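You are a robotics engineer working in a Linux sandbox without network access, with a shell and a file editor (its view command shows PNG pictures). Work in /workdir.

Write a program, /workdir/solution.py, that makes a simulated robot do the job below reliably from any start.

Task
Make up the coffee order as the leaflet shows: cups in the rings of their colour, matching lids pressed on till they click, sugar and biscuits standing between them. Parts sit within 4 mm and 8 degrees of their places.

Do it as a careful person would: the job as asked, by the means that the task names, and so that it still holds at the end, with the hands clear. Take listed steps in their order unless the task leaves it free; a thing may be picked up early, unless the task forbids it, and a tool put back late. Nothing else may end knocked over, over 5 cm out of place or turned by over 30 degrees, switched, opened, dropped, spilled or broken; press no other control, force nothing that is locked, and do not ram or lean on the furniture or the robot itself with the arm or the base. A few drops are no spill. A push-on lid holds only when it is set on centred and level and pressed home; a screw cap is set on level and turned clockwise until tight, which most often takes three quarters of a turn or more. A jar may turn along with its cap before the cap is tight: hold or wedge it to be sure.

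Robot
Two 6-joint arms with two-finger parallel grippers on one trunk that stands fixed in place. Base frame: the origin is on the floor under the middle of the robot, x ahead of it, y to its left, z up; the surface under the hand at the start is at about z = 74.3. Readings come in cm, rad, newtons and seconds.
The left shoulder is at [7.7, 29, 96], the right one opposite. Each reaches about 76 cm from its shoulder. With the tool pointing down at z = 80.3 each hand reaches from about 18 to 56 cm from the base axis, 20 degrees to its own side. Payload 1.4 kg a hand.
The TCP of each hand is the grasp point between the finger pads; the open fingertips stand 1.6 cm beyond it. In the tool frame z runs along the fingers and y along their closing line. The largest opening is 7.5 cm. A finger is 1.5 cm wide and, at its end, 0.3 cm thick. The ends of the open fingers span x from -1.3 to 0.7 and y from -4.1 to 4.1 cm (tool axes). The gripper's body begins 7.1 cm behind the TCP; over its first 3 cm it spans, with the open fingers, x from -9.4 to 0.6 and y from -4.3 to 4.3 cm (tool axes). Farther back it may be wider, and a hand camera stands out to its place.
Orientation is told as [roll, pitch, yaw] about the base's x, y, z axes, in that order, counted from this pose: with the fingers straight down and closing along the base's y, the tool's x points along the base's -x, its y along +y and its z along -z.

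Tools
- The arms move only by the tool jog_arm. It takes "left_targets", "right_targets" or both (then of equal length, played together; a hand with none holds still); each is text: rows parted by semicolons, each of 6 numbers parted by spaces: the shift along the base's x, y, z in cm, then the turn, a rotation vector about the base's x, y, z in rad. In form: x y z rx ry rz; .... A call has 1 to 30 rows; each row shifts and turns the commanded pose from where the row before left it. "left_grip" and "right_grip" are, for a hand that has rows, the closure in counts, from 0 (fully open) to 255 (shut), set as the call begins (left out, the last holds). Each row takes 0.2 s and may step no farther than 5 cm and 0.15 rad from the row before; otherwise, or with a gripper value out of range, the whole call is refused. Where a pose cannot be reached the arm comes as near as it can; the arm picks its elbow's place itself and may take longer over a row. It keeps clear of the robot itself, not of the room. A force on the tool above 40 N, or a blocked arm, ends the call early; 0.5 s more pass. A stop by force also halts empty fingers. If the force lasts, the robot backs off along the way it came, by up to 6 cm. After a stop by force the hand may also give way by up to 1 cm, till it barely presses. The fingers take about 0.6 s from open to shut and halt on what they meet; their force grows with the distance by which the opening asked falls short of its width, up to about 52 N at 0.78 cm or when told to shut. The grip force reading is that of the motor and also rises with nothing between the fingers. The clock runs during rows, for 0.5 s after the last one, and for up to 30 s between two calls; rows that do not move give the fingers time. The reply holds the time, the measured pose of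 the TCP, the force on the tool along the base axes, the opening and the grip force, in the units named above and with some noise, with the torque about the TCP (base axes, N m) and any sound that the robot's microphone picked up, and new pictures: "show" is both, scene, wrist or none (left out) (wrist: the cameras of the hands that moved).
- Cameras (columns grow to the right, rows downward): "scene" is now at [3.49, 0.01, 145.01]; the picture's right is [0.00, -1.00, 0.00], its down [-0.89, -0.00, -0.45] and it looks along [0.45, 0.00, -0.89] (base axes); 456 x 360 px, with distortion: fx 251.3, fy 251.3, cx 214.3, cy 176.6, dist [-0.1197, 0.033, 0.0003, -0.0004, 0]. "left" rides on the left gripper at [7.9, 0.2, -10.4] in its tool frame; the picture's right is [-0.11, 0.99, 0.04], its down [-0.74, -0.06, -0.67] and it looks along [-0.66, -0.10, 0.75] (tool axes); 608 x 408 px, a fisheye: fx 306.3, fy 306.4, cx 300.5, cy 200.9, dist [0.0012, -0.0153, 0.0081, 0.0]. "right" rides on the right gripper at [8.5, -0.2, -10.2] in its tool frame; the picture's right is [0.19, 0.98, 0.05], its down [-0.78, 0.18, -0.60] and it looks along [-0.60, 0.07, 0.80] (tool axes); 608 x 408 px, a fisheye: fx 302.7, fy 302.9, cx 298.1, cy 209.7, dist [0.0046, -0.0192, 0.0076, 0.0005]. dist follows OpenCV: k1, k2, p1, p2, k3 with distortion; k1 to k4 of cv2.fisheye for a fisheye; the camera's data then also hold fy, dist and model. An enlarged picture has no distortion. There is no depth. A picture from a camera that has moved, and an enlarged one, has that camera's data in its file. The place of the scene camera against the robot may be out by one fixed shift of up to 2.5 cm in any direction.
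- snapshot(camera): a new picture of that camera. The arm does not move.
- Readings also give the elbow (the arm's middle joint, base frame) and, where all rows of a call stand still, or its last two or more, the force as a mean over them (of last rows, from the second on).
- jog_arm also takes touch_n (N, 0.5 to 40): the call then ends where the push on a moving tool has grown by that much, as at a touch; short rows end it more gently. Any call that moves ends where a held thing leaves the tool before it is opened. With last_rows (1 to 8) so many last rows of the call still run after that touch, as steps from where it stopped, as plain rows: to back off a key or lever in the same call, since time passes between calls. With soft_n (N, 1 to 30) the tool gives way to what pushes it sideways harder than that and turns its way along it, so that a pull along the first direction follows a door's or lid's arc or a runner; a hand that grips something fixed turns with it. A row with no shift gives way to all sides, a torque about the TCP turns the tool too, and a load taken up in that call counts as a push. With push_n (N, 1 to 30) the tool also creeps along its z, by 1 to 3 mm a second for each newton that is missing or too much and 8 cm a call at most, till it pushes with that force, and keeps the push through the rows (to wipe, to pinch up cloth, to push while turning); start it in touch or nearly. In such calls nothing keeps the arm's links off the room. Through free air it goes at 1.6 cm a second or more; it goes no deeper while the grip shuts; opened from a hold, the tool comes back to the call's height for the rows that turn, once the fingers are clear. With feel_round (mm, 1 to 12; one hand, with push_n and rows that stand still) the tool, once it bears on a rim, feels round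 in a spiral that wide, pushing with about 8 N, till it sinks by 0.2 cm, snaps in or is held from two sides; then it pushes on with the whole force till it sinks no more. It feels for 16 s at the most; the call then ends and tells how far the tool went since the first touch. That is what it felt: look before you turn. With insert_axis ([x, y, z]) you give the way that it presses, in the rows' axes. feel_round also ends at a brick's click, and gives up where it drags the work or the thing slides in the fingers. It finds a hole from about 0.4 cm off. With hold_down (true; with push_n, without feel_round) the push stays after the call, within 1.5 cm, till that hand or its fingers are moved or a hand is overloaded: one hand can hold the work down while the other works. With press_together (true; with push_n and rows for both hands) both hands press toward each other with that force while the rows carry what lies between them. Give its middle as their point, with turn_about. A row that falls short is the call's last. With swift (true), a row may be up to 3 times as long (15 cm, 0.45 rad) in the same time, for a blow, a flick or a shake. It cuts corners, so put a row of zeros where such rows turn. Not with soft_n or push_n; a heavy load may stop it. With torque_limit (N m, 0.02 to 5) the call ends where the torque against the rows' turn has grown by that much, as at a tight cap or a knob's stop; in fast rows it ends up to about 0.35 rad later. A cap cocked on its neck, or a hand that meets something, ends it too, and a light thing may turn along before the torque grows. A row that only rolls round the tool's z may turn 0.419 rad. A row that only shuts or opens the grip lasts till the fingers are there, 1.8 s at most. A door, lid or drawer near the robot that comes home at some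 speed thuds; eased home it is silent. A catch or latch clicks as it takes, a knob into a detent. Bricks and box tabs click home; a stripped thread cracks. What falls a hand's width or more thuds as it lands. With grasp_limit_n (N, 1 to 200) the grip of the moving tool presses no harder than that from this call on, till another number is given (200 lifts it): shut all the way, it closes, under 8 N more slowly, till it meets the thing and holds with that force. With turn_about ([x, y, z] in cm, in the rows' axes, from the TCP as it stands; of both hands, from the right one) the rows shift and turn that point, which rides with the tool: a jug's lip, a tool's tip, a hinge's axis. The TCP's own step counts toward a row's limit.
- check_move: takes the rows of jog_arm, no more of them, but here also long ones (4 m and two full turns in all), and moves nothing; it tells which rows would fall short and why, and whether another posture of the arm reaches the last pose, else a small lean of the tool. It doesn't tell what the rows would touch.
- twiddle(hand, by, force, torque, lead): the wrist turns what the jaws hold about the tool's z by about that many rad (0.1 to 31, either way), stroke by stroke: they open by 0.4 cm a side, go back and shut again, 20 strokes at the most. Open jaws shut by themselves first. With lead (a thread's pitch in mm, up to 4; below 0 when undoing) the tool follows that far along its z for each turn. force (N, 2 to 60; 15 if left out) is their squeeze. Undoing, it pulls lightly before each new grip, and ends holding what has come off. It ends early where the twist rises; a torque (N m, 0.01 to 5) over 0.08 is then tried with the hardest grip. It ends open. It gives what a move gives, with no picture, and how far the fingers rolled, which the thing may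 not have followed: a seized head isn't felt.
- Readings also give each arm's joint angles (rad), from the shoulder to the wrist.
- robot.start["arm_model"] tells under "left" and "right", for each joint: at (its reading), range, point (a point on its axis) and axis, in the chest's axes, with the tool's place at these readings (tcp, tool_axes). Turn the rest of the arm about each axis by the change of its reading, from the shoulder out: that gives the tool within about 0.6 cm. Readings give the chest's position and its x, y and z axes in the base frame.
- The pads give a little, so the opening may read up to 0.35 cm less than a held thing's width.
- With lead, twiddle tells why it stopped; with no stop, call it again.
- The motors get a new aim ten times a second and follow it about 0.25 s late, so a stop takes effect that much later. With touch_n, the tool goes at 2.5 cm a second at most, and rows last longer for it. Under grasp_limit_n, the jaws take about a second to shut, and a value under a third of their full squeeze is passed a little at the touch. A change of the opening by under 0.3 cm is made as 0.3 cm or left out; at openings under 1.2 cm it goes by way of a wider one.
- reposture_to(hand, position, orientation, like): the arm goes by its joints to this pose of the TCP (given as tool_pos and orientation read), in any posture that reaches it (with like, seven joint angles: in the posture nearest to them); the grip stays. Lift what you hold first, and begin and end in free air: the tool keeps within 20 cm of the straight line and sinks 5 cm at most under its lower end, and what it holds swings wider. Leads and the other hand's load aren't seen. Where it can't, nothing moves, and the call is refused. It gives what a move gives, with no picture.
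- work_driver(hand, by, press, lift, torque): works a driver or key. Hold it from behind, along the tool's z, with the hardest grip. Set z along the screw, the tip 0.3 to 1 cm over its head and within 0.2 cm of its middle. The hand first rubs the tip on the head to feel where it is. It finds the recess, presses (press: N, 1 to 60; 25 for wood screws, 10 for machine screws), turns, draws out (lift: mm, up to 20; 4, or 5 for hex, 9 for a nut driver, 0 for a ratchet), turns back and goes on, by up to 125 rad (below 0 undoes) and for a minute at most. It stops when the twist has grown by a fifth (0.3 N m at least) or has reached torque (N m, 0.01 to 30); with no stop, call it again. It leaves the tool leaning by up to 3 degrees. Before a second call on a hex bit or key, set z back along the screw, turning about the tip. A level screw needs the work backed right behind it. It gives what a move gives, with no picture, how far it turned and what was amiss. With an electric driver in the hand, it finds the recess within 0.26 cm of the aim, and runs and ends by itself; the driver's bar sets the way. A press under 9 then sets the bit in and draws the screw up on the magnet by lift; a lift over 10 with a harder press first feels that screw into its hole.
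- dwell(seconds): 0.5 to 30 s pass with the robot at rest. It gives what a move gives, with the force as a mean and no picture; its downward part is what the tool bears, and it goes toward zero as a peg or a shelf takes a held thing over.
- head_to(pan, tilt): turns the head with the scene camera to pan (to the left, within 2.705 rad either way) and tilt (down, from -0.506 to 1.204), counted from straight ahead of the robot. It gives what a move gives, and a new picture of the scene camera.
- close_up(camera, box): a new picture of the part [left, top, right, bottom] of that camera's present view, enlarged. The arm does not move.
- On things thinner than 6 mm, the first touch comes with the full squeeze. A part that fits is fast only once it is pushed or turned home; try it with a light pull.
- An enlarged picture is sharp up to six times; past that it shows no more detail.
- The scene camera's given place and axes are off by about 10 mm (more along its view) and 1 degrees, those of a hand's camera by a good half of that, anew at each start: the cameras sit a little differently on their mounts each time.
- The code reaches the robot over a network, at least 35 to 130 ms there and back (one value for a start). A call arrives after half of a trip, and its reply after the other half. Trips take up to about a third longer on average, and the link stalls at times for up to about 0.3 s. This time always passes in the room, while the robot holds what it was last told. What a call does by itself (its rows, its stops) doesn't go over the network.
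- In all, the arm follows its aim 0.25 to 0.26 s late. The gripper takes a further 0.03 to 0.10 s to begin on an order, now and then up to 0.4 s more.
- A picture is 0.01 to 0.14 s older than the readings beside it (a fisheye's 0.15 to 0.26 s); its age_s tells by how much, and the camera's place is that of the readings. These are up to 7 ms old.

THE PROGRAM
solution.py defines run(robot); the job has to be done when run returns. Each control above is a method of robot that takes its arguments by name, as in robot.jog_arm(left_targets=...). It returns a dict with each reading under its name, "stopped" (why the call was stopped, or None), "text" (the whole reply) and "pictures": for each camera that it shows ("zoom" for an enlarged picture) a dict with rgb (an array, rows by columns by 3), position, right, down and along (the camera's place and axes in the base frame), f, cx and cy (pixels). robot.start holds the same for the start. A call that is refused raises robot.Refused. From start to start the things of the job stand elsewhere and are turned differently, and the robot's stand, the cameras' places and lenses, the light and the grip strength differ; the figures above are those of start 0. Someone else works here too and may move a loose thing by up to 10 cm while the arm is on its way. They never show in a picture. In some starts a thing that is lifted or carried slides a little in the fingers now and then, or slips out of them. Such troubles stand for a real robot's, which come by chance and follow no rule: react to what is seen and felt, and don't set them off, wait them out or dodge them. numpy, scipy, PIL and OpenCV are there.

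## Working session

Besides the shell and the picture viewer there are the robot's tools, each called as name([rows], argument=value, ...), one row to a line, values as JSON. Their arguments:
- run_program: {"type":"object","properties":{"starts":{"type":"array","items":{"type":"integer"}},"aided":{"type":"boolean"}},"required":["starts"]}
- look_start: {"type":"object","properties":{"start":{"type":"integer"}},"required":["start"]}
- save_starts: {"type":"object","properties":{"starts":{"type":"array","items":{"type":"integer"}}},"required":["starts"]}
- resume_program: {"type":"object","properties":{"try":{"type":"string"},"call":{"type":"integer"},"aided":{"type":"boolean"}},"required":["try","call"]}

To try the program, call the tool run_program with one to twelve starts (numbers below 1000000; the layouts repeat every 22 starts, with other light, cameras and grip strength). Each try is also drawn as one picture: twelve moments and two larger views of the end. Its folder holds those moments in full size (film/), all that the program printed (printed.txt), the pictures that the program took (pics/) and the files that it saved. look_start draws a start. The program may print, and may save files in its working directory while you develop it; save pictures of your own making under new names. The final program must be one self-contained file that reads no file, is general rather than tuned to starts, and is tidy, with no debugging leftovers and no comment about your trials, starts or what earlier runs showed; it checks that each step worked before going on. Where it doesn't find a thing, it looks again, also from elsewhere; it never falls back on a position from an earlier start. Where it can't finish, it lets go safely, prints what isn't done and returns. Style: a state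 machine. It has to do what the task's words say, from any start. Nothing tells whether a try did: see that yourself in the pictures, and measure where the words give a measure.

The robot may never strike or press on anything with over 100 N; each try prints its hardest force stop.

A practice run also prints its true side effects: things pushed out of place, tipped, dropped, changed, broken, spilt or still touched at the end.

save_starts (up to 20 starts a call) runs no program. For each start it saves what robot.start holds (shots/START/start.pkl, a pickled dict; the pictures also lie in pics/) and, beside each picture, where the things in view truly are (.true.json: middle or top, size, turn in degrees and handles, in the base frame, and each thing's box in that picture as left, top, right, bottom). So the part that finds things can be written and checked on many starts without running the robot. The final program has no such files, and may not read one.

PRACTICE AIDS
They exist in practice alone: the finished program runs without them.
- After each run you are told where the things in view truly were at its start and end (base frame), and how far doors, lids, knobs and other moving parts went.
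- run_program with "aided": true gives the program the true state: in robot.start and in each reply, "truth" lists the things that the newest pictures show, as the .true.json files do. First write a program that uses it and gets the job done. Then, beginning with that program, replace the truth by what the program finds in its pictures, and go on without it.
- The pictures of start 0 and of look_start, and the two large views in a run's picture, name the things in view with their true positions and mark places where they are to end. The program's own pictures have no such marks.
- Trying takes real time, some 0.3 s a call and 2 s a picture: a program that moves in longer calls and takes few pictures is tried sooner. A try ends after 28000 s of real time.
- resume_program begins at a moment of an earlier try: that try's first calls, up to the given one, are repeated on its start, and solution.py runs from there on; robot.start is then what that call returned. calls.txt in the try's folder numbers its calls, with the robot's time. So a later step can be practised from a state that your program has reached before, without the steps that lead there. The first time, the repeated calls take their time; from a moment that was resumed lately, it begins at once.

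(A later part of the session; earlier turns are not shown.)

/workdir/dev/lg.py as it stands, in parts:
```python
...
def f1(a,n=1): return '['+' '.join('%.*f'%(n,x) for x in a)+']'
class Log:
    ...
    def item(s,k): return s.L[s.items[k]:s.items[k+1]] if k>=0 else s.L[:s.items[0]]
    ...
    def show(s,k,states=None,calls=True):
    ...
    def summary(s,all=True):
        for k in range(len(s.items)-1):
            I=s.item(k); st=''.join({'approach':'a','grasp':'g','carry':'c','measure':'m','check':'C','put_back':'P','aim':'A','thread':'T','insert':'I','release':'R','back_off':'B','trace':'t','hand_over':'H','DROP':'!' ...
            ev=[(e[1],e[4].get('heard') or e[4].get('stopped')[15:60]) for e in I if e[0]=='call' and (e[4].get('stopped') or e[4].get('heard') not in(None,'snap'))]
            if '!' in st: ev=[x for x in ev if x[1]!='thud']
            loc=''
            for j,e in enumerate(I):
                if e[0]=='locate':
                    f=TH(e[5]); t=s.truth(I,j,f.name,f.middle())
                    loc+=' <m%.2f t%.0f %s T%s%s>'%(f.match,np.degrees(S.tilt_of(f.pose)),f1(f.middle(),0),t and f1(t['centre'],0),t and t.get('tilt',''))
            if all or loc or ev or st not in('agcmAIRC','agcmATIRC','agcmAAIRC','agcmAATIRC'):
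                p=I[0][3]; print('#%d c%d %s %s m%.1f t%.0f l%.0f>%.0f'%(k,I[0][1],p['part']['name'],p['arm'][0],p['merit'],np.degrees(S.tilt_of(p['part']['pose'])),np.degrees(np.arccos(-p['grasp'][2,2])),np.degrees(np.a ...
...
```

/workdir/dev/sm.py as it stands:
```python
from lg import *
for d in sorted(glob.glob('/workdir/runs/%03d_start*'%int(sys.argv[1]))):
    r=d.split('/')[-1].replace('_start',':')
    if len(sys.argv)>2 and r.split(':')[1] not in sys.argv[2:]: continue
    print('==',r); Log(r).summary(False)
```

run_program(starts=[8,90,158,95,92,160,161,162,163,176,177,178], aided=true)

```text
start 8: the program ran to its end; ended at 1013 s after 713 calls; force stops 0; side effects: none; picture: runs/021_start8/film.png
truly, at the start (base frame, cm): cup carrier middle [39.1, 3.1, 74.7], turned -96.0 degrees; black piccolo cup middle [30.8, 25.0, 76.4], turned 127.0 degrees; black piccolo cup middle [44.4, 24.6, 76.4], turned -85.0 degrees; white piccolo cup middle [32.4, -16.3, 76.4], turned -65.0 degrees; white piccolo cup middle [41.7, -16.9, 76.4], turned -10.0 degrees; wrapped biscuit middle [56.0, 30.4, 77.6], turned -94.0 degrees; sugar stick middle [55.8, 36.9, 77.7]; wrapped biscuit middle [53.6, -19.0, 77.6], turned 88.0 degrees; sugar stick middle [54.1, -25.4, 77.7]; black piccolo lid middle [31.1, 38.7, 73.9], turned -22.0 degrees; black piccolo lid middle [45.4, 35.1, 73.9], turned -58.0 degrees; white piccolo lid middle [27.4, -29.8, 73.9], turned 31.0 degrees; white piccolo lid middle [44.1, -33.7, 73.9], turned 52.0 degrees; sugar caddy middle [55.9, 33.4, 74.4], turned -88.0 degrees; sugar caddy middle [53.8, -22.0, 74.4], turned -86.0 degrees; leaflet middle [68.4, 2.9, 86.9], turned -90.0 degrees
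truly, at the end (base frame, cm): cup carrier middle [39.4, 3.1, 74.6], turned -96.0 degrees; black piccolo cup middle [35.4, 11.9, 76.8], turned 125.0 degrees; black piccolo cup middle [45.3, 10.8, 76.8], turned -98.0 degrees; white piccolo cup middle [33.6, -4.7, 76.8], turned -49.0 degrees; white piccolo cup middle [43.3, -5.9, 76.8], turned 6.0 degrees; wrapped biscuit middle [46.1, 2.4, 77.3], turned -96.0 degrees; sugar stick middle [41.6, 2.9, 77.5]; wrapped biscuit middle [32.8, 3.9, 77.3], turned 84.0 degrees; sugar stick middle [37.2, 3.5, 77.4]; black piccolo lid middle [35.4, 11.9, 80.5], turned -87.0 degrees; black piccolo lid middle [45.3, 10.8, 80.5], turned -91.0 degrees; white piccolo lid middle [33.6, -4.7, 80.5], turned 115.0 degrees; white piccolo lid middle [43.3, -5.9, 80.5], turned 92.0 degrees
The order is made up.
calls 713 views 289 real 1790 cpu 64

start 90: the program ran to its end; ended at 1003 s after 707 calls; force stops 0; side effects: none; picture: runs/021_start90/film.png
truly, at the start (base frame, cm): cup carrier middle [41.7, 6.3, 74.6], turned 90.0 degrees; black piccolo cup middle [30.7, 27.8, 76.1], turned 67.0 degrees; black piccolo cup middle [45.8, 25.5, 76.1], turned -69.0 degrees; white piccolo cup middle [40.6, -13.7, 76.1], turned -80.0 degrees; white piccolo cup middle [49.0, -13.6, 76.1], turned -92.0 degrees; wrapped biscuit middle [58.5, 28.5, 77.1], turned 115.0 degrees; sugar stick middle [56.2, 33.6, 77.2]; wrapped biscuit middle [63.5, -13.1, 77.1], turned 88.0 degrees; sugar stick middle [63.3, -18.7, 77.2]; black piccolo lid middle [33.1, 39.9, 74.0], turned -65.0 degrees; black piccolo lid middle [51.1, 45.0, 74.0], turned -62.0 degrees; white piccolo lid middle [40.9, -24.9, 74.0], turned -52.0 degrees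; white piccolo lid middle [55.6, -27.4, 74.0], turned 100.0 degrees; sugar caddy middle [57.4, 30.9, 74.4], turned -65.0 degrees
truly, at the end (base frame, cm): cup carrier middle [42.2, 6.5, 74.6], turned 90.0 degrees; black piccolo cup middle [46.4, -0.7, 76.5], turned 35.0 degrees; black piccolo cup middle [37.9, -0.9, 76.5], turned -104.0 degrees; white piccolo cup middle [38.0, 13.8, 76.5], turned -67.0 degrees; white piccolo cup middle [46.5, 13.8, 76.5], turned -75.0 degrees; wrapped biscuit middle [36.5, 6.5, 76.9], turned 91.0 degrees; sugar stick middle [44.0, 6.5, 77.0]; wrapped biscuit middle [47.8, 6.6, 76.9], turned 90.0 degrees; sugar stick middle [40.3, 6.5, 77.0]; black piccolo lid middle [46.4, -0.7, 79.6], turned -131.0 degrees; black piccolo lid middle [37.9, -0.9, 79.6], turned -123.0 degrees; white piccolo lid middle [38.0, 13.8, 79.6], turned -3.0 degrees; white piccolo lid middle [46.5, 13.8, 79.6], turned 145.0 degrees
The order is made up.
calls 707 views 294 real 1741 cpu 73

start 158: the program ran to its end; ended at 937 s after 682 calls; force stops 0; side effects: none; picture: runs/021_start158/film.png
truly, at the start (base frame, cm): cup carrier middle [33.3, 2.5, 75.9], turned -115.0 degrees; black piccolo cup middle [31.3, 22.0, 77.5], turned -101.0 degrees; black piccolo cup middle [39.0, 22.6, 77.5], turned -105.0 degrees; white piccolo cup middle [24.7, -18.9, 77.5], turned 180.0 degrees; white piccolo cup middle [49.6, -16.4, 77.5], turned -111.0 degrees; wrapped biscuit middle [52.6, 22.5, 78.6], turned 108.0 degrees; sugar stick middle [50.6, 28.2, 78.7]; wrapped biscuit middle [52.8, -26.4, 78.6], turned 111.0 degrees; sugar stick middle [54.9, -31.9, 78.7]; black piccolo lid middle [31.3, 34.6, 75.2], turned -51.0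 degrees; black piccolo lid middle [42.7, 34.1, 75.2], turned -155.0 degrees; white piccolo lid middle [23.8, -35.2, 75.2], turned 24.0 degrees; white piccolo lid middle [38.3, -27.7, 75.2], turned -6.0 degrees; sugar caddy middle [51.7, 25.2, 75.7], turned -70.0 degrees; sugar caddy middle [53.8, -29.0, 75.7], turned -69.0 degrees; leaflet middle [66.1, -1.1, 86.8], turned -88.0 degrees
truly, at the end (base frame, cm): cup carrier middle [33.7, 2.6, 75.9], turned -116.0 degrees; black piccolo cup middle [33.0, 11.6, 77.9], turned -96.0 degrees; black piccolo cup middle [41.1, 7.7, 77.9], turned -118.0 degrees; white piccolo cup middle [26.3, -2.3, 77.9], turned -160.0 degrees; white piccolo cup middle [34.5, -6.3, 77.9], turned -90.0 degrees; wrapped biscuit middle [39.3, -0.1, 78.4], turned 63.0 degrees; sugar stick middle [35.6, 1.7, 78.5]; wrapped biscuit middle [28.1, 5.5, 78.4], turned 64.0 degrees; sugar stick middle [31.8, 3.6, 78.5]; black piccolo lid middle [33.0, 11.6, 81.3], turned -112.0 degrees; black piccolo lid middle [41.1, 7.7, 81.3], turned 170.0 degrees; white piccolo lid middle [26.3, -2.3, 81.3], turned -159.0 degrees; white piccolo lid middle [34.5, -6.3, 81.3], turned 26.0 degrees
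The order is made up.
calls 682 views 284 real 1645 cpu 65

start 95: the program ran to its end; ended at 1256 s after 909 calls; force stops 0; side effects: none; picture: runs/021_start95/film.png
truly, at the start (base frame, cm): cup carrier middle [33.3, 4.8, 75.2], turned -177.0 degrees; black piccolo cup middle [21.8, 23.5, 76.8], turned -96.0 degrees; black piccolo cup middle [36.4, 20.4, 76.8], turned -83.0 degrees; white piccolo cup middle [29.4, -17.5, 76.8], turned -80.0 degrees; white piccolo cup middle [37.9, -16.8, 76.8], turned -120.0 degrees; wrapped biscuit middle [52.6, 25.4, 77.9], turned 76.0 degrees; sugar stick middle [54.0, 31.2, 78.0]; wrapped biscuit middle [47.4, -26.0, 77.9], turned 75.0 degrees; sugar stick middle [45.9, -31.8, 78.0]; black piccolo lid middle [31.6, 36.1, 74.5], turned -142.0 degrees; black piccolo lid middle [44.2, 33.3, 74.5], turned -65.0 degrees; white piccolo lid middle [26.0, -31.3, 74.5], turned -13.0 degrees; white piccolo lid middle [34.9, -34.8, 74.5], turned 41.0 degrees; sugar caddy middle [53.3, 28.1, 75.0], turned -104.0 degrees; leaflet middle [66.2, 0.4, 87.9], turned -100.0 degrees; sugar caddy middle [46.7, -28.7, 75.0], turned -105.0 degrees
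truly, at the end (base frame, cm): cup carrier middle [33.5, 4.9, 75.1], turned -178.0 degrees; black piccolo cup middle [21.8, 23.5, 76.8], turned -96.0 degrees; black piccolo cup middle [41.1, 9.7, 77.2], turned -96.0 degrees; white piccolo cup middle [25.6, 9.3, 77.1], turned -42.0 degrees; white piccolo cup middle [25.9, 0.0, 77.1], turned -72.0 degrees; wrapped biscuit middle [33.8, -1.2, 77.7], turned 3.0 degrees; sugar stick middle [33.5, 6.9, 77.8]; wrapped biscuit middle [33.3, 11.0, 77.7], turned -178.0 degrees; sugar stick middle [33.6, 2.8, 77.8]; black piccolo lid middle [31.6, 36.1, 74.5], turned -142.0 degrees; black piccolo lid middle [41.1, 9.7, 80.6], turned -98.0 degrees; white piccolo lid middle [25.9, 0.0, 80.6], turned 109.0 degrees; white piccolo lid middle [25.6, 9.3, 80.6], turned 108.0 degrees; sugar caddy middle [46.7, -28.7, 75.0], turned -105.0 degrees
Not done: black cup, black lid
calls 909 views 399 real 2208 cpu 237

start 92: the program ran to its end; ended at 975 s after 679 calls; force stops 0; side effects: none; picture: runs/021_start92/film.png
truly, at the start (base frame, cm): cup carrier middle [33.3, 2.5, 75.9], turned -115.0 degrees; black piccolo cup middle [31.3, 21.9, 77.5], turned -101.0 degrees; black piccolo cup middle [39.0, 22.6, 77.5], turned -105.0 degrees; white piccolo cup middle [24.7, -18.9, 77.5], turned 180.0 degrees; white piccolo cup middle [49.6, -16.5, 77.5], turned -111.0 degrees; wrapped biscuit middle [52.6, 22.5, 78.6], turned 108.0 degrees; sugar stick middle [50.6, 28.1, 78.7]; wrapped biscuit middle [52.8, -26.4, 78.6], turned 111.0 degrees; sugar stick middle [54.8, -31.9, 78.7]; black piccolo lid middle [31.3, 34.6, 75.2], turned -51.0 degrees; black piccolo lid middle [42.8, 34.0, 75.2], turned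 -155.0 degrees; white piccolo lid middle [23.8, -35.2, 75.2], turned 24.0 degrees; white piccolo lid middle [38.3, -27.7, 75.2], turned -6.0 degrees; sugar caddy middle [51.7, 25.1, 75.7], turned -70.0 degrees; leaflet middle [66.1, -1.1, 86.8], turned -88.0 degrees; sugar caddy middle [53.8, -29.0, 75.7], turned -69.0 degrees
truly, at the end (base frame, cm): cup carrier middle [33.6, 2.4, 75.9], turned -116.0 degrees; black piccolo cup middle [32.8, 11.4, 77.9], turned -103.0 degrees; black piccolo cup middle [41.1, 7.5, 77.9], turned -128.0 degrees; white piccolo cup middle [26.1, -2.7, 77.9], turned -170.0 degrees; white piccolo cup middle [34.4, -6.5, 77.9], turned -91.0 degrees; wrapped biscuit middle [39.1, -0.3, 78.4], turned 64.0 degrees; sugar stick middle [35.5, 1.5, 78.5]; wrapped biscuit middle [28.0, 5.1, 78.4], turned 65.0 degrees; sugar stick middle [31.8, 3.3, 78.5]; black piccolo lid middle [32.8, 11.4, 81.3], turned -111.0 degrees; black piccolo lid middle [41.1, 7.5, 81.3], turned 164.0 degrees; white piccolo lid middle [26.1, -2.7, 81.3], turned 137.0 degrees; white piccolo lid middle [34.4, -6.5, 81.3], turned 31.0 degrees
The order is made up.
calls 679 views 266 real 1586 cpu 71

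start 160: the program ran to its end; ended at 1001 s after 742 calls; force stops 0; side effects: none; picture: runs/021_start160/film.png
truly, at the start (base frame, cm): cup carrier middle [49.8, -3.7, 74.7], turned -97.0 degrees; black piccolo cup middle [42.2, 21.2, 76.2], turned -87.0 degrees; black piccolo cup middle [52.1, 15.0, 76.2], turned -85.0 degrees; white piccolo cup middle [29.6, -19.4, 76.2], turned -100.0 degrees; white piccolo cup middle [46.8, -23.7, 76.2], turned 148.0 degrees; wrapped biscuit middle [62.6, 19.8, 77.3], turned 110.0 degrees; sugar stick middle [61.1, 25.3, 77.4]; wrapped biscuit middle [55.3, -30.6, 77.3], turned 98.0 degrees; sugar stick middle [56.1, -36.2, 77.4]; black piccolo lid middle [34.2, 27.5, 74.1], turned -53.0 degrees; black piccolo lid middle [53.1, 26.7, 74.1], turned -155.0 degrees; white piccolo lid middle [32.8, -30.2, 74.1], turned -38.0 degrees; white piccolo lid middle [45.0, -37.1, 74.1], turned 50.0 degrees; sugar caddy middle [55.7, -33.3, 74.5], turned -82.0 degrees
truly, at the end (base frame, cm): cup carrier middle [50.2, -3.8, 74.7], turned -97.0 degrees; black piccolo cup middle [55.5, 2.8, 76.6], turned -90.0 degrees; black piccolo cup middle [46.9, 4.0, 76.6], turned -101.0 degrees; white piccolo cup middle [45.0, -10.5, 76.6], turned -118.0 degrees; white piccolo cup middle [53.7, -11.6, 76.6], turned 166.0 degrees; wrapped biscuit middle [44.4, -3.1, 77.1], turned 83.0 degrees; sugar stick middle [52.2, -4.0, 77.2]; wrapped biscuit middle [56.0, -4.5, 77.1], turned 82.0 degrees; sugar stick middle [48.2, -3.5, 77.2]; black piccolo lid middle [46.9, 4.0, 79.8], turned -87.0 degrees; black piccolo lid middle [55.5, 2.8, 79.8], turned -180.0 degrees; white piccolo lid middle [45.0, -10.5, 79.8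], turned 3.0 degrees; white piccolo lid middle [53.7, -11.6, 79.8], turned 82.0 degrees
The order is made up.
calls 742 views 316 real 1760 cpu 71

start 161: the program ran to its end; ended at 1190 s after 824 calls; force stops 0; side effects: none; picture: runs/021_start161/film.png
truly, at the start (base frame, cm): cup carrier middle [33.3, 4.8, 75.2], turned -177.0 degrees; black piccolo cup middle [21.8, 23.5, 76.8], turned -96.0 degrees; black piccolo cup middle [36.4, 20.4, 76.8], turned -83.0 degrees; white piccolo cup middle [29.4, -17.5, 76.8], turned -80.0 degrees; white piccolo cup middle [37.9, -16.8, 76.8], turned -120.0 degrees; wrapped biscuit middle [52.6, 25.4, 77.9], turned 76.0 degrees; sugar stick middle [54.1, 31.2, 78.0]; wrapped biscuit middle [47.4, -26.0, 77.9], turned 75.0 degrees; sugar stick middle [45.9, -31.8, 78.0]; black piccolo lid middle [31.6, 36.1, 74.5], turned -142.0 degrees; black piccolo lid middle [44.2, 33.3, 74.5], turned -65.0 degrees; white piccolo lid middle [25.9, -31.3, 74.5], turned -13.0 degrees; white piccolo lid middle [34.9, -34.8, 74.5], turned 41.0 degrees; sugar caddy middle [53.3, 28.1, 75.0], turned -104.0 degrees; sugar caddy middle [46.7, -28.7, 75.0], turned -105.0 degrees; leaflet middle [66.2, 0.4, 87.9], turned -100.0 degrees
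truly, at the end (base frame, cm): cup carrier middle [33.6, 4.9, 75.1], turned -178.0 degrees; black piccolo cup middle [21.8, 23.5, 76.8], turned -96.0 degrees; black piccolo cup middle [41.2, 9.7, 77.2], turned -100.0 degrees; white piccolo cup middle [26.0, 0.2, 77.1], turned -53.0 degrees; white piccolo cup middle [25.7, 9.4, 77.1], turned -54.0 degrees; wrapped biscuit middle [33.8, -1.3, 77.7], turned 2.0 degrees; sugar stick middle [33.5, 6.9, 77.8]; wrapped biscuit middle [33.4, 11.1, 77.7], turned -177.0 degrees; sugar stick middle [33.7, 2.8, 77.8]; black piccolo lid middle [31.6, 36.1, 74.5], turned -142.0 degrees; black piccolo lid middle [41.2, 9.7, 80.6], turned -102.0 degrees; white piccolo lid middle [26.0, 0.2, 80.6], turned 114.0 degrees; white piccolo lid middle [25.7, 9.4, 80.6], turned 108.0 degrees; sugar caddy middle [46.7, -28.7, 75.0], turned -105.0 degrees
Not done: black cup, black lid
calls 824 views 349 real 1908 cpu 231

start 162: the program ran to its end; ended at 911 s after 635 calls; force stops 0; side effects: none; picture: runs/021_start162/film.png
truly, at the start (base frame, cm): cup carrier middle [39.1, 3.1, 74.7], turned -96.0 degrees; black piccolo cup middle [30.8, 25.0, 76.4], turned 127.0 degrees; black piccolo cup middle [44.4, 24.6, 76.4], turned -85.0 degrees; white piccolo cup middle [32.4, -16.3, 76.4], turned -65.0 degrees; white piccolo cup middle [41.7, -16.9, 76.4], turned -10.0 degrees; wrapped biscuit middle [56.0, 30.4, 77.6], turned -94.0 degrees; sugar stick middle [55.8, 36.9, 77.7]; wrapped biscuit middle [53.6, -19.0, 77.6], turned 88.0 degrees; sugar stick middle [54.1, -25.4, 77.7]; black piccolo lid middle [31.1, 38.7, 73.9], turned -22.0 degrees; black piccolo lid middle [45.4, 35.1, 73.9], turned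 -58.0 degrees; white piccolo lid middle [27.4, -29.8, 73.9], turned 31.0 degrees; white piccolo lid middle [44.1, -33.7, 73.9], turned 52.0 degrees; sugar caddy middle [55.9, 33.4, 74.4], turned -88.0 degrees; sugar caddy middle [53.8, -22.0, 74.4], turned -86.0 degrees; leaflet middle [68.4, 2.9, 86.9], turned -90.0 degrees
truly, at the end (base frame, cm): cup carrier middle [39.4, 3.0, 74.6], turned -96.0 degrees; black piccolo cup middle [35.3, 11.8, 76.8], turned 133.0 degrees; black piccolo cup middle [45.1, 10.8, 76.8], turned -99.0 degrees; white piccolo cup middle [33.7, -4.8, 76.8], turned -48.0 degrees; white piccolo cup middle [43.5, -5.8, 76.8], turned 7.0 degrees; wrapped biscuit middle [46.1, 2.2, 77.3], turned -96.0 degrees; sugar stick middle [41.7, 2.7, 77.5]; wrapped biscuit middle [32.7, 3.7, 77.3], turned 84.0 degrees; sugar stick middle [37.1, 3.3, 77.5]; black piccolo lid middle [35.3, 11.8, 80.5], turned -87.0 degrees; black piccolo lid middle [45.1, 10.8, 80.5], turned -85.0 degrees; white piccolo lid middle [33.7, -4.8, 80.5], turned 11.0 degrees; white piccolo lid middle [43.5, -5.8, 80.5], turned 94.0 degrees
The order is made up.
calls 635 views 253 real 1502 cpu 61

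start 163: the program ran to its end; ended at 1095 s after 924 calls; force stops 0; side effects: none; picture: runs/021_start163/film.png
truly, at the start (base frame, cm): cup carrier middle [37.1, 0.4, 74.9], turned 176.0 degrees; black piccolo cup middle [31.0, 26.3, 76.5], turned -24.0 degrees; black piccolo cup middle [43.2, 24.8, 76.5], turned -90.0 degrees; white piccolo cup middle [27.3, -17.9, 76.5], turned -87.0 degrees; white piccolo cup middle [44.4, -17.3, 76.5], turned -14.0 degrees; wrapped biscuit middle [53.6, 20.3, 77.6], turned -87.0 degrees; sugar stick middle [54.2, 26.2, 77.7]; wrapped biscuit middle [52.9, -20.9, 77.6], turned 117.0 degrees; sugar stick middle [55.6, -26.2, 77.7]; black piccolo lid middle [31.3, 34.7, 74.2], turned -48.0 degrees; black piccolo lid middle [52.0, 38.5, 74.2], turned -4.0 degrees; white piccolo lid middle [26.6, -26.8, 74.2], turned -9.0 degrees; white piccolo lid middle [36.1, -28.1, 74.2], turned 113.0 degrees; sugar caddy middle [54.2, -23.3, 74.7], turned -63.0 degrees; sugar caddy middle [53.9, 23.1, 74.7], turned -95.0 degrees; leaflet middle [70.2, 5.8, 85.9], turned -93.0 degrees
truly, at the end (base frame, cm): cup carrier middle [37.2, 0.3, 74.9], turned 176.0 degrees; black piccolo cup middle [45.2, 4.4, 76.9], turned -18.0 degrees; black piccolo cup middle [44.7, -4.8, 76.9], turned -125.0 degrees; white piccolo cup middle [29.1, -3.6, 76.9], turned -70.0 degrees; white piccolo cup middle [29.8, 5.3, 76.9], turned 14.0 degrees; wrapped biscuit middle [36.8, -5.9, 77.4], turned 176.0 degrees; sugar stick middle [37.6, 2.2, 77.4]; wrapped biscuit middle [37.6, 6.5, 77.4], turned 175.0 degrees; sugar stick middle [37.0, -1.7, 77.4]; black piccolo lid middle [45.2, 4.4, 80.2], turned -134.0 degrees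; black piccolo lid middle [44.7, -4.8, 80.2], turned -53.0 degrees; white piccolo lid middle [29.1, -3.6, 80.2], turned -22.0 degrees; white piccolo lid middle [29.8, 5.3, 80.2], turned 169.0 degrees
The order is made up.
calls 924 views 418 real 2128 cpu 73

start 176: the program ran to its end; ended at 1302 s after 883 calls; force stops 0; side effects: none; picture: runs/021_start176/film.png
truly, at the start (base frame, cm): cup carrier middle [36.4, -2.5, 75.8], turned -16.0 degrees; black piccolo cup middle [26.2, 21.5, 77.4], turned -111.0 degrees; black piccolo cup middle [38.2, 18.6, 77.4], turned -131.0 degrees; white piccolo cup middle [30.1, -21.4, 77.4], turned -76.0 degrees; white piccolo cup middle [40.7, -23.2, 77.4], turned -111.0 degrees; wrapped biscuit middle [55.5, 23.0, 78.6], turned 103.0 degrees; sugar stick middle [54.1, 29.0, 78.7]; wrapped biscuit middle [54.0, -27.8, 78.6], turned 73.0 degrees; sugar stick middle [53.1, -33.9, 78.7]; black piccolo lid middle [34.5, 34.2, 75.1], turned -78.0 degrees; black piccolo lid middle [45.3, 30.6, 75.1], turned -50.0 degrees; white piccolo lid middle [25.1, -34.5, 75.1], turned -20.0 degrees; white piccolo lid middle [36.5, -37.2, 75.1], turned 7.0 degrees; sugar caddy middle [54.8, 25.8, 75.6], turned -77.0 degrees; sugar caddy middle [53.6, -30.7, 75.6], turned -99.0 degrees; leaflet middle [67.3, -2.8, 87.7], turned -99.0 degrees
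truly, at the end (base frame, cm): cup carrier middle [36.8, -2.6, 75.8], turned -15.0 degrees; black piccolo cup middle [28.1, -4.9, 77.9], turned -120.0 degrees; black piccolo cup middle [30.5, 4.0, 77.9], turned -176.0 degrees; white piccolo cup middle [45.8, -0.1, 77.9], turned -22.0 degrees; white piccolo cup middle [43.4, -9.2, 77.9], turned -84.0 degrees; wrapped biscuit middle [35.2, -8.6, 78.4], turned -14.0 degrees; sugar stick middle [36.2, -4.7, 78.5]; wrapped biscuit middle [38.4, 3.5, 78.4], turned 165.0 degrees; sugar stick middle [37.4, -0.4, 78.5]; black piccolo lid middle [30.5, 4.0, 81.3], turned -135.0 degrees; black piccolo lid middle [28.1, -4.9, 81.3], turned -119.0 degrees; white piccolo lid middle [45.8, -0.1, 81.3], turned 108.0 degrees; white piccolo lid middle [43.4, -9.2, 81.3], turned 52.0 degrees; sugar caddy middle [53.4, -30.7, 75.6], turned -99.0 degrees
The order is made up.
calls 883 views 360 real 2091 cpu 193

start 177: the program ran to its end; ended at 964 s after 686 calls; force stops 0; side effects: none; picture: runs/021_start177/film.png
truly, at the start (base frame, cm): cup carrier middle [46.8, 9.0, 74.6], turned -96.0 degrees; black piccolo cup middle [32.0, 23.4, 76.1], turned -79.0 degrees; black piccolo cup middle [46.7, 28.8, 76.1], turned -94.0 degrees; white piccolo cup middle [32.3, -15.5, 76.1], turned -87.0 degrees; white piccolo cup middle [39.5, -18.3, 76.1], turned -111.0 degrees; wrapped biscuit middle [60.5, 31.5, 77.1], turned 132.0 degrees; sugar stick middle [56.6, 35.7, 77.2]; wrapped biscuit middle [61.7, -10.7, 77.1], turned 96.0 degrees; sugar stick middle [62.3, -16.3, 77.2]; black piccolo lid middle [32.7, 36.3, 73.9], turned -48.0 degrees; black piccolo lid middle [46.5, 38.6, 73.9], turned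 -71.0 degrees; white piccolo lid middle [40.4, -27.8, 73.9], turned -25.0 degrees; white piccolo lid middle [50.1, -28.4, 73.9], turned 67.0 degrees; sugar caddy middle [58.7, 33.4, 74.4], turned -48.0 degrees
truly, at the end (base frame, cm): cup carrier middle [47.2, 9.1, 74.6], turned -96.0 degrees; black piccolo cup middle [52.3, 15.9, 76.4], turned -64.0 degrees; black piccolo cup middle [43.7, 16.9, 76.4], turned -117.0 degrees; white piccolo cup middle [50.8, 1.4, 76.4], turned -64.0 degrees; white piccolo cup middle [42.1, 2.3, 76.4], turned -95.0 degrees; wrapped biscuit middle [53.1, 8.4, 76.9], turned 85.0 degrees; sugar stick middle [49.2, 8.9, 77.0]; wrapped biscuit middle [41.3, 9.8, 76.9], turned 85.0 degrees; sugar stick middle [45.2, 9.3, 77.1]; black piccolo lid middle [52.3, 15.9, 79.7], turned -85.0 degrees; black piccolo lid middle [43.7, 16.9, 79.7], turned -111.0 degrees; white piccolo lid middle [50.8, 1.4, 79.7], turned 5.0 degrees; white piccolo lid middle [42.1, 2.3, 79.7], turned 106.0 degrees
The order is made up.
calls 686 views 275 real 1576 cpu 79

start 178: the program ran to its end; ended at 917 s after 654 calls; force stops 0; side effects: none; picture: runs/021_start178/film.png
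truly, at the start (base frame, cm): cup carrier middle [41.7, 6.3, 74.6], turned 90.0 degrees; black piccolo cup middle [30.7, 27.8, 76.1], turned 67.0 degrees; black piccolo cup middle [45.8, 25.5, 76.1], turned -69.0 degrees; white piccolo cup middle [40.6, -13.7, 76.1], turned -80.0 degrees; white piccolo cup middle [49.0, -13.6, 76.1], turned -92.0 degrees; wrapped biscuit middle [58.5, 28.5, 77.1], turned 115.0 degrees; sugar stick middle [56.2, 33.6, 77.2]; wrapped biscuit middle [63.5, -13.1, 77.1], turned 89.0 degrees; sugar stick middle [63.3, -18.7, 77.2]; black piccolo lid middle [33.1, 39.9, 74.0], turned -65.0 degrees; black piccolo lid middle [51.1, 45.0, 74.0], turned -62.0 degrees; white piccolo lid middle [40.9, -24.9, 74.0], turned -52.0 degrees; white piccolo lid middle [55.6, -27.4, 74.0], turned 100.0 degrees; sugar caddy middle [57.4, 30.9, 74.4], turned -65.0 degrees
truly, at the end (base frame, cm): cup carrier middle [42.0, 6.4, 74.6], turned 90.0 degrees; black piccolo cup middle [46.4, -0.8, 76.5], turned 62.0 degrees; black piccolo cup middle [37.9, -1.0, 76.5], turned -101.0 degrees; white piccolo cup middle [37.7, 13.7, 76.5], turned -56.0 degrees; white piccolo cup middle [46.3, 13.8, 76.5], turned -71.0 degrees; wrapped biscuit middle [36.2, 6.5, 76.9], turned 90.0 degrees; sugar stick middle [44.0, 6.4, 77.0]; wrapped biscuit middle [47.8, 6.6, 76.9], turned 90.0 degrees; sugar stick middle [40.0, 6.4, 77.0]; black piccolo lid middle [46.4, -0.8, 79.6], turned -131.0 degrees; black piccolo lid middle [37.9, -1.0, 79.6], turned -122.0 degrees; white piccolo lid middle [46.3, 13.8, 79.6], turned -20.0 degrees; white piccolo lid middle [37.7, 13.7, 79.6], turned 154.0 degrees
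The order is made up.
calls 654 views 260 real 1540 cpu 65
```

```bash
cd /workdir/dev; export OMP_NUM_THREADS=1; sed -i "s/'search':'s'}/'search':'s','comb':'o'}/; s/'' if e\[2\] in('survey','choose','finish')/'' if e[2] in('survey','choose','finish','review')/" lg.py; python3 sm.py 21
```

```text
== 021:158
#8 c393 sugar stick r m2.0 t0 l20>20 agcmATmATmATIRC  
== 021:160
#0 c42 black cup l m2.0 t0 l20>20 aB  
#10 c464 sugar stick l m1.6 t0 l30>30 agcmATmAATmAAATIRC  
#11 c603 biscuit r m1.4 t0 l34>34 agcmAAAAIRC  
== 021:161
#3 c175 black cup l m1.2 t0 l0>0 aBt   <m0.44 t111 [18 28 82] T[22 24 77]0>
#4 c201 black cup l m1.2 t0 l0>0 aBt   <m0.46 t105 [18 28 83] T[22 24 77]0>
#5 c227 black cup l m1.2 t0 l0>0 aBt   <m0.39 t128 [19 27 85] T[22 24 77]0>
#6 c253 black cup l m1.2 t0 l0>0 aBt   <m0.39 t130 [19 27 85] T[22 24 77]0>
#7 c279 black cup l m1.2 t0 l0>0 aBt   <m0.38 t130 [19 27 85] T[22 24 77]0>
#8 c305 black cup l m1.2 t0 l0>0 aBt   <m0.37 t131 [20 28 85] T[22 24 77]0>
#9 c331 black cup l m1.2 t0 l0>0 aBt   <m0.39 t139 [20 28 82] T[22 24 77]0>
#10 c357 black cup l m1.2 t0 l0>0 aBt   <m0.38 t130 [19 28 86] T[22 24 77]0>
#11 c383 black cup l m1.2 t0 l0>0 aBt   <m0.34 t82 [19 29 88] T[22 24 77]0>
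#12 c409 black cup l m1.2 t0 l0>0 aBt   <m0.49 t72 [18 28 82] T[22 24 77]0>
#13 c435 black cup l m1.2 t0 l0>0 aBt   <m0.50 t176 [19 28 82] T[22 24 77]0>
== 021:162
== 021:163
#4 c229 white lid r m2.0 t0 l20>20 agcmAAImAAAIRC  
#8 c460 sugar stick l m2.0 t0 l20>20 agcmATmATmATIRC  
#9 c573 sugar stick r m1.9 t0 l20>20 agcmATmATmATmAATmAAATmATIRC  
#11 c846 biscuit l m1.6 t0 l20>20 agcmAAAIRC  
== 021:176
#3 c183 white cup r m1.8 t0 l20>20 aB  
#4 c192 white cup r m1.2 t0 l15>15 aBt   <m0.41 t82 [22 -32 77] T[24 -26 78]0>
#5 c218 white cup r m1.2 t0 l15>15 aBt   <m0.46 t109 [25 -34 78] T[24 -26 78]0>
#6 c245 white cup r m1.2 t0 l15>15 aBt   <m0.38 t180 [22 -31 77] T[24 -26 78]0>
#7 c271 white cup r m1.2 t0 l15>15 aBt   <m0.38 t101 [25 -34 78] T[24 -26 78]0>
#8 c298 white cup r m1.2 t0 l15>15 aBt   <m0.48 t180 [22 -32 77] T[24 -26 78]0>
#9 c325 white cup r m1.2 t0 l15>15 aBt   <m0.48 t84 [22 -32 77] T[24 -26 78]0>
#10 c352 white cup r m1.2 t0 l15>15 aBt   <m0.40 t180 [22 -31 77] T[24 -26 78]0>
#11 c378 white cup r m1.2 t0 l15>15 aBt   <m0.39 t82 [21 -31 79] T[24 -26 78]0>
== 021:177
#0 c44 black cup l m2.0 t0 l20>20 agBt [(58, '9 (left hand): the held thing left the tool; ')]  <m0.83 t0 [46 28 76] T[46 27 76]0>
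== 021:178
== 021:8
#8 c423 sugar stick r m2.0 t0 l20>20 agcmAATmATIRC  
#11 c636 biscuit r m1.5 t0 l20>20 agcmAAAIRC  
== 021:90
#3 c173 black cup l m1.7 t0 l15>15 agBt [(187, '10 (left hand): the held thing left the tool;')]  <m0.47 t180 [33 26 76] T[34 27 76]0> <m0.89 t0 [34 27 76] T[34 27 76]0>
#10 c495 sugar stick r m1.4 t0 l34>34 agcmATmAATIRC  
== 021:92
#3 c181 white cup l m1.7 t0 l25>25 agBt [(195, '10 (left hand): the held thing left the tool;')]  <m0.95 t0 [27 -21 77] T[27 -21 78]0>
#7 c341 white lid r m2.0 t0 l20>20 agcmAAAIRC  
== 021:95
#3 c174 black cup l m1.2 t0 l0>0 aBt   <m0.39 t82 [20 28 88] T[22 24 77]0>
#4 c200 black cup l m1.2 t0 l0>0 aBt   <m0.37 t82 [19 31 88] T[22 24 77]0>
#5 c225 black cup l m1.2 t0 l0>0 aBt   <m0.40 t82 [19 27 88] T[22 24 77]0>
#6 c252 black cup l m1.2 t0 l0>0 aBt   <m0.36 t82 [20 28 88] T[22 24 77]0>
#7 c278 black cup l m1.2 t0 l0>0 aBt   <m0.36 t82 [20 28 88] T[22 24 77]0>
#8 c304 black cup l m1.2 t0 l0>0 aBt   <m0.37 t82 [20 28 88] T[22 24 77]0>
#9 c330 black cup l m1.2 t0 l0>0 aBt   <m0.42 t82 [20 28 88] T[22 24 77]0>
#10 c356 black cup l m1.2 t0 l0>0 aBt   <m0.42 t135 [19 27 83] T[22 24 77]0>
#11 c382 black cup l m1.2 t0 l0>0 aBt   <m0.41 t82 [20 28 88] T[22 24 77]0>
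#12 c408 black cup l m1.2 t0 l0>0 aBt   <m0.38 t135 [20 27 83] T[22 24 77]0>
#13 c434 black cup l m1.2 t0 l0>0 aBt   <m0.41 t133 [20 27 82] T[22 24 77]0>
#18 c664 sugar stick l m1.9 t0 l20>20 agcmATmATmAATIRC  
```

```bash
cd /workdir/dev; export OMP_NUM_THREADS=1; python3 -c "
from lg import *
for r,k in (('21:161',3),('21:176',4),('21:176',12),('17:95',4),('17:95',6)):
    g=Log(r); g.show(k,states=['approach'] if r[0]=='2' else ['approach','grasp'])
    I=g.item(k); print('grasp',f1(I[0][3]['grasp'][:3,3]-[0,0,I[0][4]['pose'][2,3]],2))
    C=[e for e in I if e[0]=='call' and e[2]=='jog_arm']; h=I[0][3]['arm']; print(C[4][4][h+'_joint angles'], C[4][4][h+'_tool_pos'])
"
```

```text
#3 call 175 black cup left merit 1.2 lean 0 at [21.7 23.3] hd 10 -> [40.9 0.4] hd -82
-- approach
176 [2.82 -25.60 -12.67] {'grip': 0} -> [21.02 30.66 18.09] F [-0 -0 1] w7.52 g0 T[21.8 23.5 76.8]0 {'left hand out of reach, approached as far as the arm can': "row 8 (row 8: the arm would meet the robot's body; short by 3.4 cm and 0.087 rad)"}
177 [0.02 -0.02 -3.03]  -> [21.02 30.66 18.09] F [0 0 0] w7.52 g0 T[21.8 23.5 76.8]0 {'left hand out of reach, approached as far as the arm can': "row 1 (row 1: the arm would meet the robot's body; short by 0.8 cm and 0.0 rad)"}
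     v73 black cup m1.00 n51 d[-0.12 -0.02 -0.00] r[0.0 -0.0 0.0] at [21.67 23.31 0.00]
179 [0.81 -7.93 -8.58]  -> [20.92 30.61 17.97] F [1 0 1] w7.52 g0 T[21.8 23.5 76.8]0 {'left hand out of reach, approached as far as the arm can': "row 3 (row 3: the arm would meet the robot's body; short by 0.4 cm and 0.0 rad)"}
     v74 black cup m0.96 n48 d[-0.02 -0.03 -0.01] r[0.0 -0.0 0.0] at [21.65 23.28 -0.00]
181 [0.76 -7.91 -9.61]  -> [20.92 30.61 17.97] F [0 0 0] w7.52 g0 T[21.8 23.5 76.8]0 {'left hand out of reach, approached as far as the arm can': "row 3 (row 3: the arm would meet the robot's body; short by 0.4 cm and 0.0 rad)"}
     v75 black cup m1.00 n50 d[-0.01 0.01 0.03] r[0.0 -0.0 -0.0] at [21.64 23.29 0.03]
183 [0.75 -7.81 -10.18]  -> [20.92 30.61 17.97] F [0 1 1] w7.52 g0 T[21.8 23.5 76.8]0 {'left hand out of reach, approached as far as the arm can': "row 3 (row 3: the arm would meet the robot's body; short by 0.4 cm and 0.0 rad)"}
grasp [21.69 23.32 5.68]
[-0.04, -0.367, 0.0, 2.363, 1.059, 1.592, -0.093] [20.97, 31.34, 91.68]
#4 call 192 white cup right merit 1.2 lean 15 at [23.5 -25.1] hd -20 -> [44.3 0.3] hd 32
-- approach
193 [3.46 22.59 -11.13] {'grip': 0} -> [22.74 -31.06 17.43] F [1 0 1] w7.51 g0 T[24.2 -25.8 77.5]0 {'right hand out of reach, approached as far as the arm can': "row 7 (row 7: the arm would meet the robot's body; short by 1.0 cm and 0.035 rad)"}
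194 [0.02 0.00 -3.01]  -> [22.73 -31.06 17.43] F [0 -0 -0] w7.51 g0 T[24.2 -25.8 77.5]0 {'right hand out of reach, approached as far as the arm can': "row 1 (row 1: the arm would meet the robot's body; short by 0.7 cm and 0.0 rad)"}
     v83 white cup m0.94 n73 d[-0.13 0.03 0.02] r[-0.0 -0.0 -0.0] at [23.55 -25.18 0.02]
196 [0.67 5.94 -7.53]  -> [22.73 -31.06 17.43] F [-0 0 -0] w7.51 g0 T[24.2 -25.8 77.5]0 {'right hand out of reach, approached as far as the arm can': "row 3 (row 3: the arm would meet the robot's body; short by 0.5 cm and 0.017 rad)"}
     v84 white cup m0.95 n74 d[-0.00 -0.00 0.01] r[-0.0 -0.0 -0.0] at [23.55 -25.18 0.01]
198 [0.50 5.95 -8.70]  -> [22.81 -31.03 17.40] F [0 0 0] w7.51 g0 T[24.2 -25.8 77.5]0 {'right hand out of reach, approached as far as the arm can': "row 3 (row 3: the arm would meet the robot's body; short by 0.5 cm and 0.017 rad)"}
     v85 white cup m0.87 n68 d[0.03 0.04 0.00] r[-0.0 -0.0 -0.0] at [23.58 -25.14 0.00]
200 [0.42 5.94 -9.26]  -> [22.85 -30.97 17.18] F [1 -0 1] w7.51 g0 T[24.2 -25.8 77.5]0 {'right hand out of reach, approached as far as the arm can': "row 4 (row 4: the arm would meet the robot's body; short by 0.7 cm and 0.017 rad)"}
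grasp [23.49 -25.14 5.87]
[-0.082, -0.401, 0.0, 2.391, 0.93, 1.58, -0.003] [23.44, -31.63, 91.41]
#12 call 404 white cup right merit 1.2 lean 15 at [23.5 -25.1] hd -27 -> [44.3 0.3] hd 32
-- approach
405 [3.27 22.90 -10.99] {'grip': 0} -> [23.47 -24.85 14.67] F [-0 -1 1] w7.51 g0 T[24.2 -25.8 77.5]0 
406 [0.02 0.00 -3.01]  -> [23.65 -24.81 11.80] F [1 -0 1] w7.51 g0 T[24.2 -25.8 77.5]0 
     v179 white cup m0.86 n62 d[-0.16 0.01 -0.04] r[-0.0 0.0 -0.0] at [23.52 -25.19 -0.03]
408 [-0.25 -0.46 -1.91]  -> [23.26 -25.22 9.83] F [0 0 -0] w7.51 g0 T[24.2 -25.8 77.5]0 
     v180 white cup m0.45 n23 d[-0.20 -0.04 -0.09] r[-0.0 0.0 -0.0] at [23.32 -25.23 -0.09]
410 [-0.15 0.20 -1.00]  -> [23.04 -25.02 8.78] F [0 -0 0] w7.51 g0 T[24.2 -25.8 77.5]0 
     v181 white cup m0.91 n39 d[0.25 -0.01 -0.11] r[0.0 0.0 -0.0] at [23.57 -25.24 -0.11]
412 [0.40 -0.18 -0.58]  -> [23.48 -25.28 8.20] F [-2 0 -0] w7.51 g0 T[24.2 -25.8 77.5]0 
grasp [23.50 -25.11 5.87]
[0.236, -0.183, 0.0, 2.635, 0.499, 1.742, 0.635] [24.06, -25.93, 82.39]
#4 call 149 black cup right merit 1.6 lean 30 at [21.7 22.6] hd -262 -> [40.5 8.9] hd 48
-- approach
150 [1.53 68.30 -11.82] {'grip': 0} -> [21.89 22.61 14.51] F [-1 -2 -0] w7.49 g0 T[21.8 23.5 76.8]0 
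151 [-0.02 0.03 -2.76]  -> [21.81 22.49 11.82] F [-0 -0 1] w7.49 g0 T[21.8 23.5 76.8]0 
     v64 black cup m0.66 n53 d[0.03 0.38 -0.05] r[0.0 -0.0 -0.0] at [21.69 23.29 -0.06]
153 [-0.01 0.47 -2.09]  -> [21.74 23.11 9.90] F [-1 -1 1] w7.49 g0 T[21.8 23.5 76.8]0 
     v65 black cup m0.68 n55 d[-0.04 -0.03 -0.03] r[0.0 -0.0 -0.0] at [21.65 23.26 -0.03]
155 [-0.04 -0.11 -1.13]  -> [21.70 22.95 8.66] F [0 -0 -0] w7.49 g0 T[21.8 23.5 76.8]0 
     v66 black cup m0.68 n55 d[0.02 0.05 -0.01] r[0.0 -0.0 -0.0] at [21.67 23.31 -0.01]
157 [0.06 0.05 -0.47]  -> [21.73 23.02 7.99] F [1 2 0] w7.49 g0 T[21.8 23.5 76.8]0 
-- grasp
158 [-0.02 0.00 -1.01]  -> [21.73 23.05 7.82] F [-2 -4 1] w7.49 g0 T[21.8 23.5 76.8]0 {'right hand out of reach, approached as far as the arm can': "row 3 (row 3: the arm would meet the robot's body; short by 0.5 cm and 0.0 rad)"}
grasp [21.70 22.62 5.77]
[1.225, 0.993, 0.0, 1.038, 0.693, 1.318, -0.37] [22.06, 22.33, 81.39]
#6 call 181 black cup right merit 1.6 lean 30 at [21.7 22.6] hd -262 -> [40.5 8.9] hd 48
-- approach
182 [1.25 68.08 -13.52] {'grip': 0} -> [21.77 22.50 14.28] F [-2 -2 -0] w7.49 g0 T[21.8 23.5 76.8]0 
183 [-0.02 0.03 -2.76]  -> [21.69 22.47 11.80] F [-0 0 1] w7.49 g0 T[21.8 23.5 76.8]0 
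     v76 black cup m0.72 n58 d[0.04 0.36 -0.06] r[0.0 -0.0 0.0] at [21.65 23.26 -0.06]
185 [-0.03 0.53 -2.08]  -> [21.60 22.98 9.80] F [1 0 0] w7.49 g0 T[21.8 23.5 76.8]0 
     v77 black cup m0.57 n46 d[0.01 0.08 -0.05] r[0.0 0.0 -0.0] at [21.67 23.34 -0.06]
187 [0.24 -0.04 -1.13]  -> [21.71 22.88 8.51] F [-1 -2 -1] w7.49 g0 T[21.8 23.5 76.8]0 
     v78 black cup m0.70 n57 d[0.15 -0.12 0.02] r[0.0 -0.0 -0.0] at [21.82 23.22 0.02]
189 [0.40 0.00 -0.29]  -> [21.86 22.93 8.18] F [-1 -1 -0] w7.49 g0 T[21.8 23.5 76.8]0 
-- grasp
190 [-0.08 0.01 -1.06]  -> [22.00 23.12 7.34] F [-0 0 0] w7.49 g0 T[21.8 23.5 76.8]0 
191 [-0.06 0.03 -1.00]  -> [22.10 23.41 6.65] F [0 0 1] w7.49 g0 T[21.8 23.5 76.8]0 
192 [-0.04 0.02 -0.86]  -> [22.09 23.34 6.01] F [-1 -4 0] w7.49 g0 T[21.8 23.5 76.8]0 
193 [-0.01 0.00 -0.21]  -> [22.11 23.36 5.98] F [0 -1 1] w7.49 g0 T[21.8 23.5 76.8]0 
194 [0.00 0.00 0.00] {'grasp_limit_n': 12, 'grip': 255} -> [21.95 23.09 5.48] F [-1 -1 1] w5.94 g13 T[21.9 23.5 76.8]0 
195 [0.13 0.10 3.06]  -> [21.85 22.58 6.73] F [0 1 -2] w5.94 g13 T[21.8 23.0 77.9]2 
196 [0.13 -0.10 8.61]  -> [21.98 22.72 15.75] F [-0 -1 -1] w5.94 g13 T[21.8 23.2 87.0]1 
     v79 black cup m0.60 n40 d[-0.14 0.57 -0.36] r[-0.1 -0.3 -0.0] at [21.81 23.04 9.45]
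     v79 black cup m0.91 n60 d[-0.07 0.33 0.56] r[0.1 -0.2 0.0] at [21.88 22.80 10.38]
grasp [21.65 22.62 5.77]
[1.222, 0.995, 0.0, 1.025, 0.71, 1.316, -0.375] [22.19, 22.24, 81.59]
```

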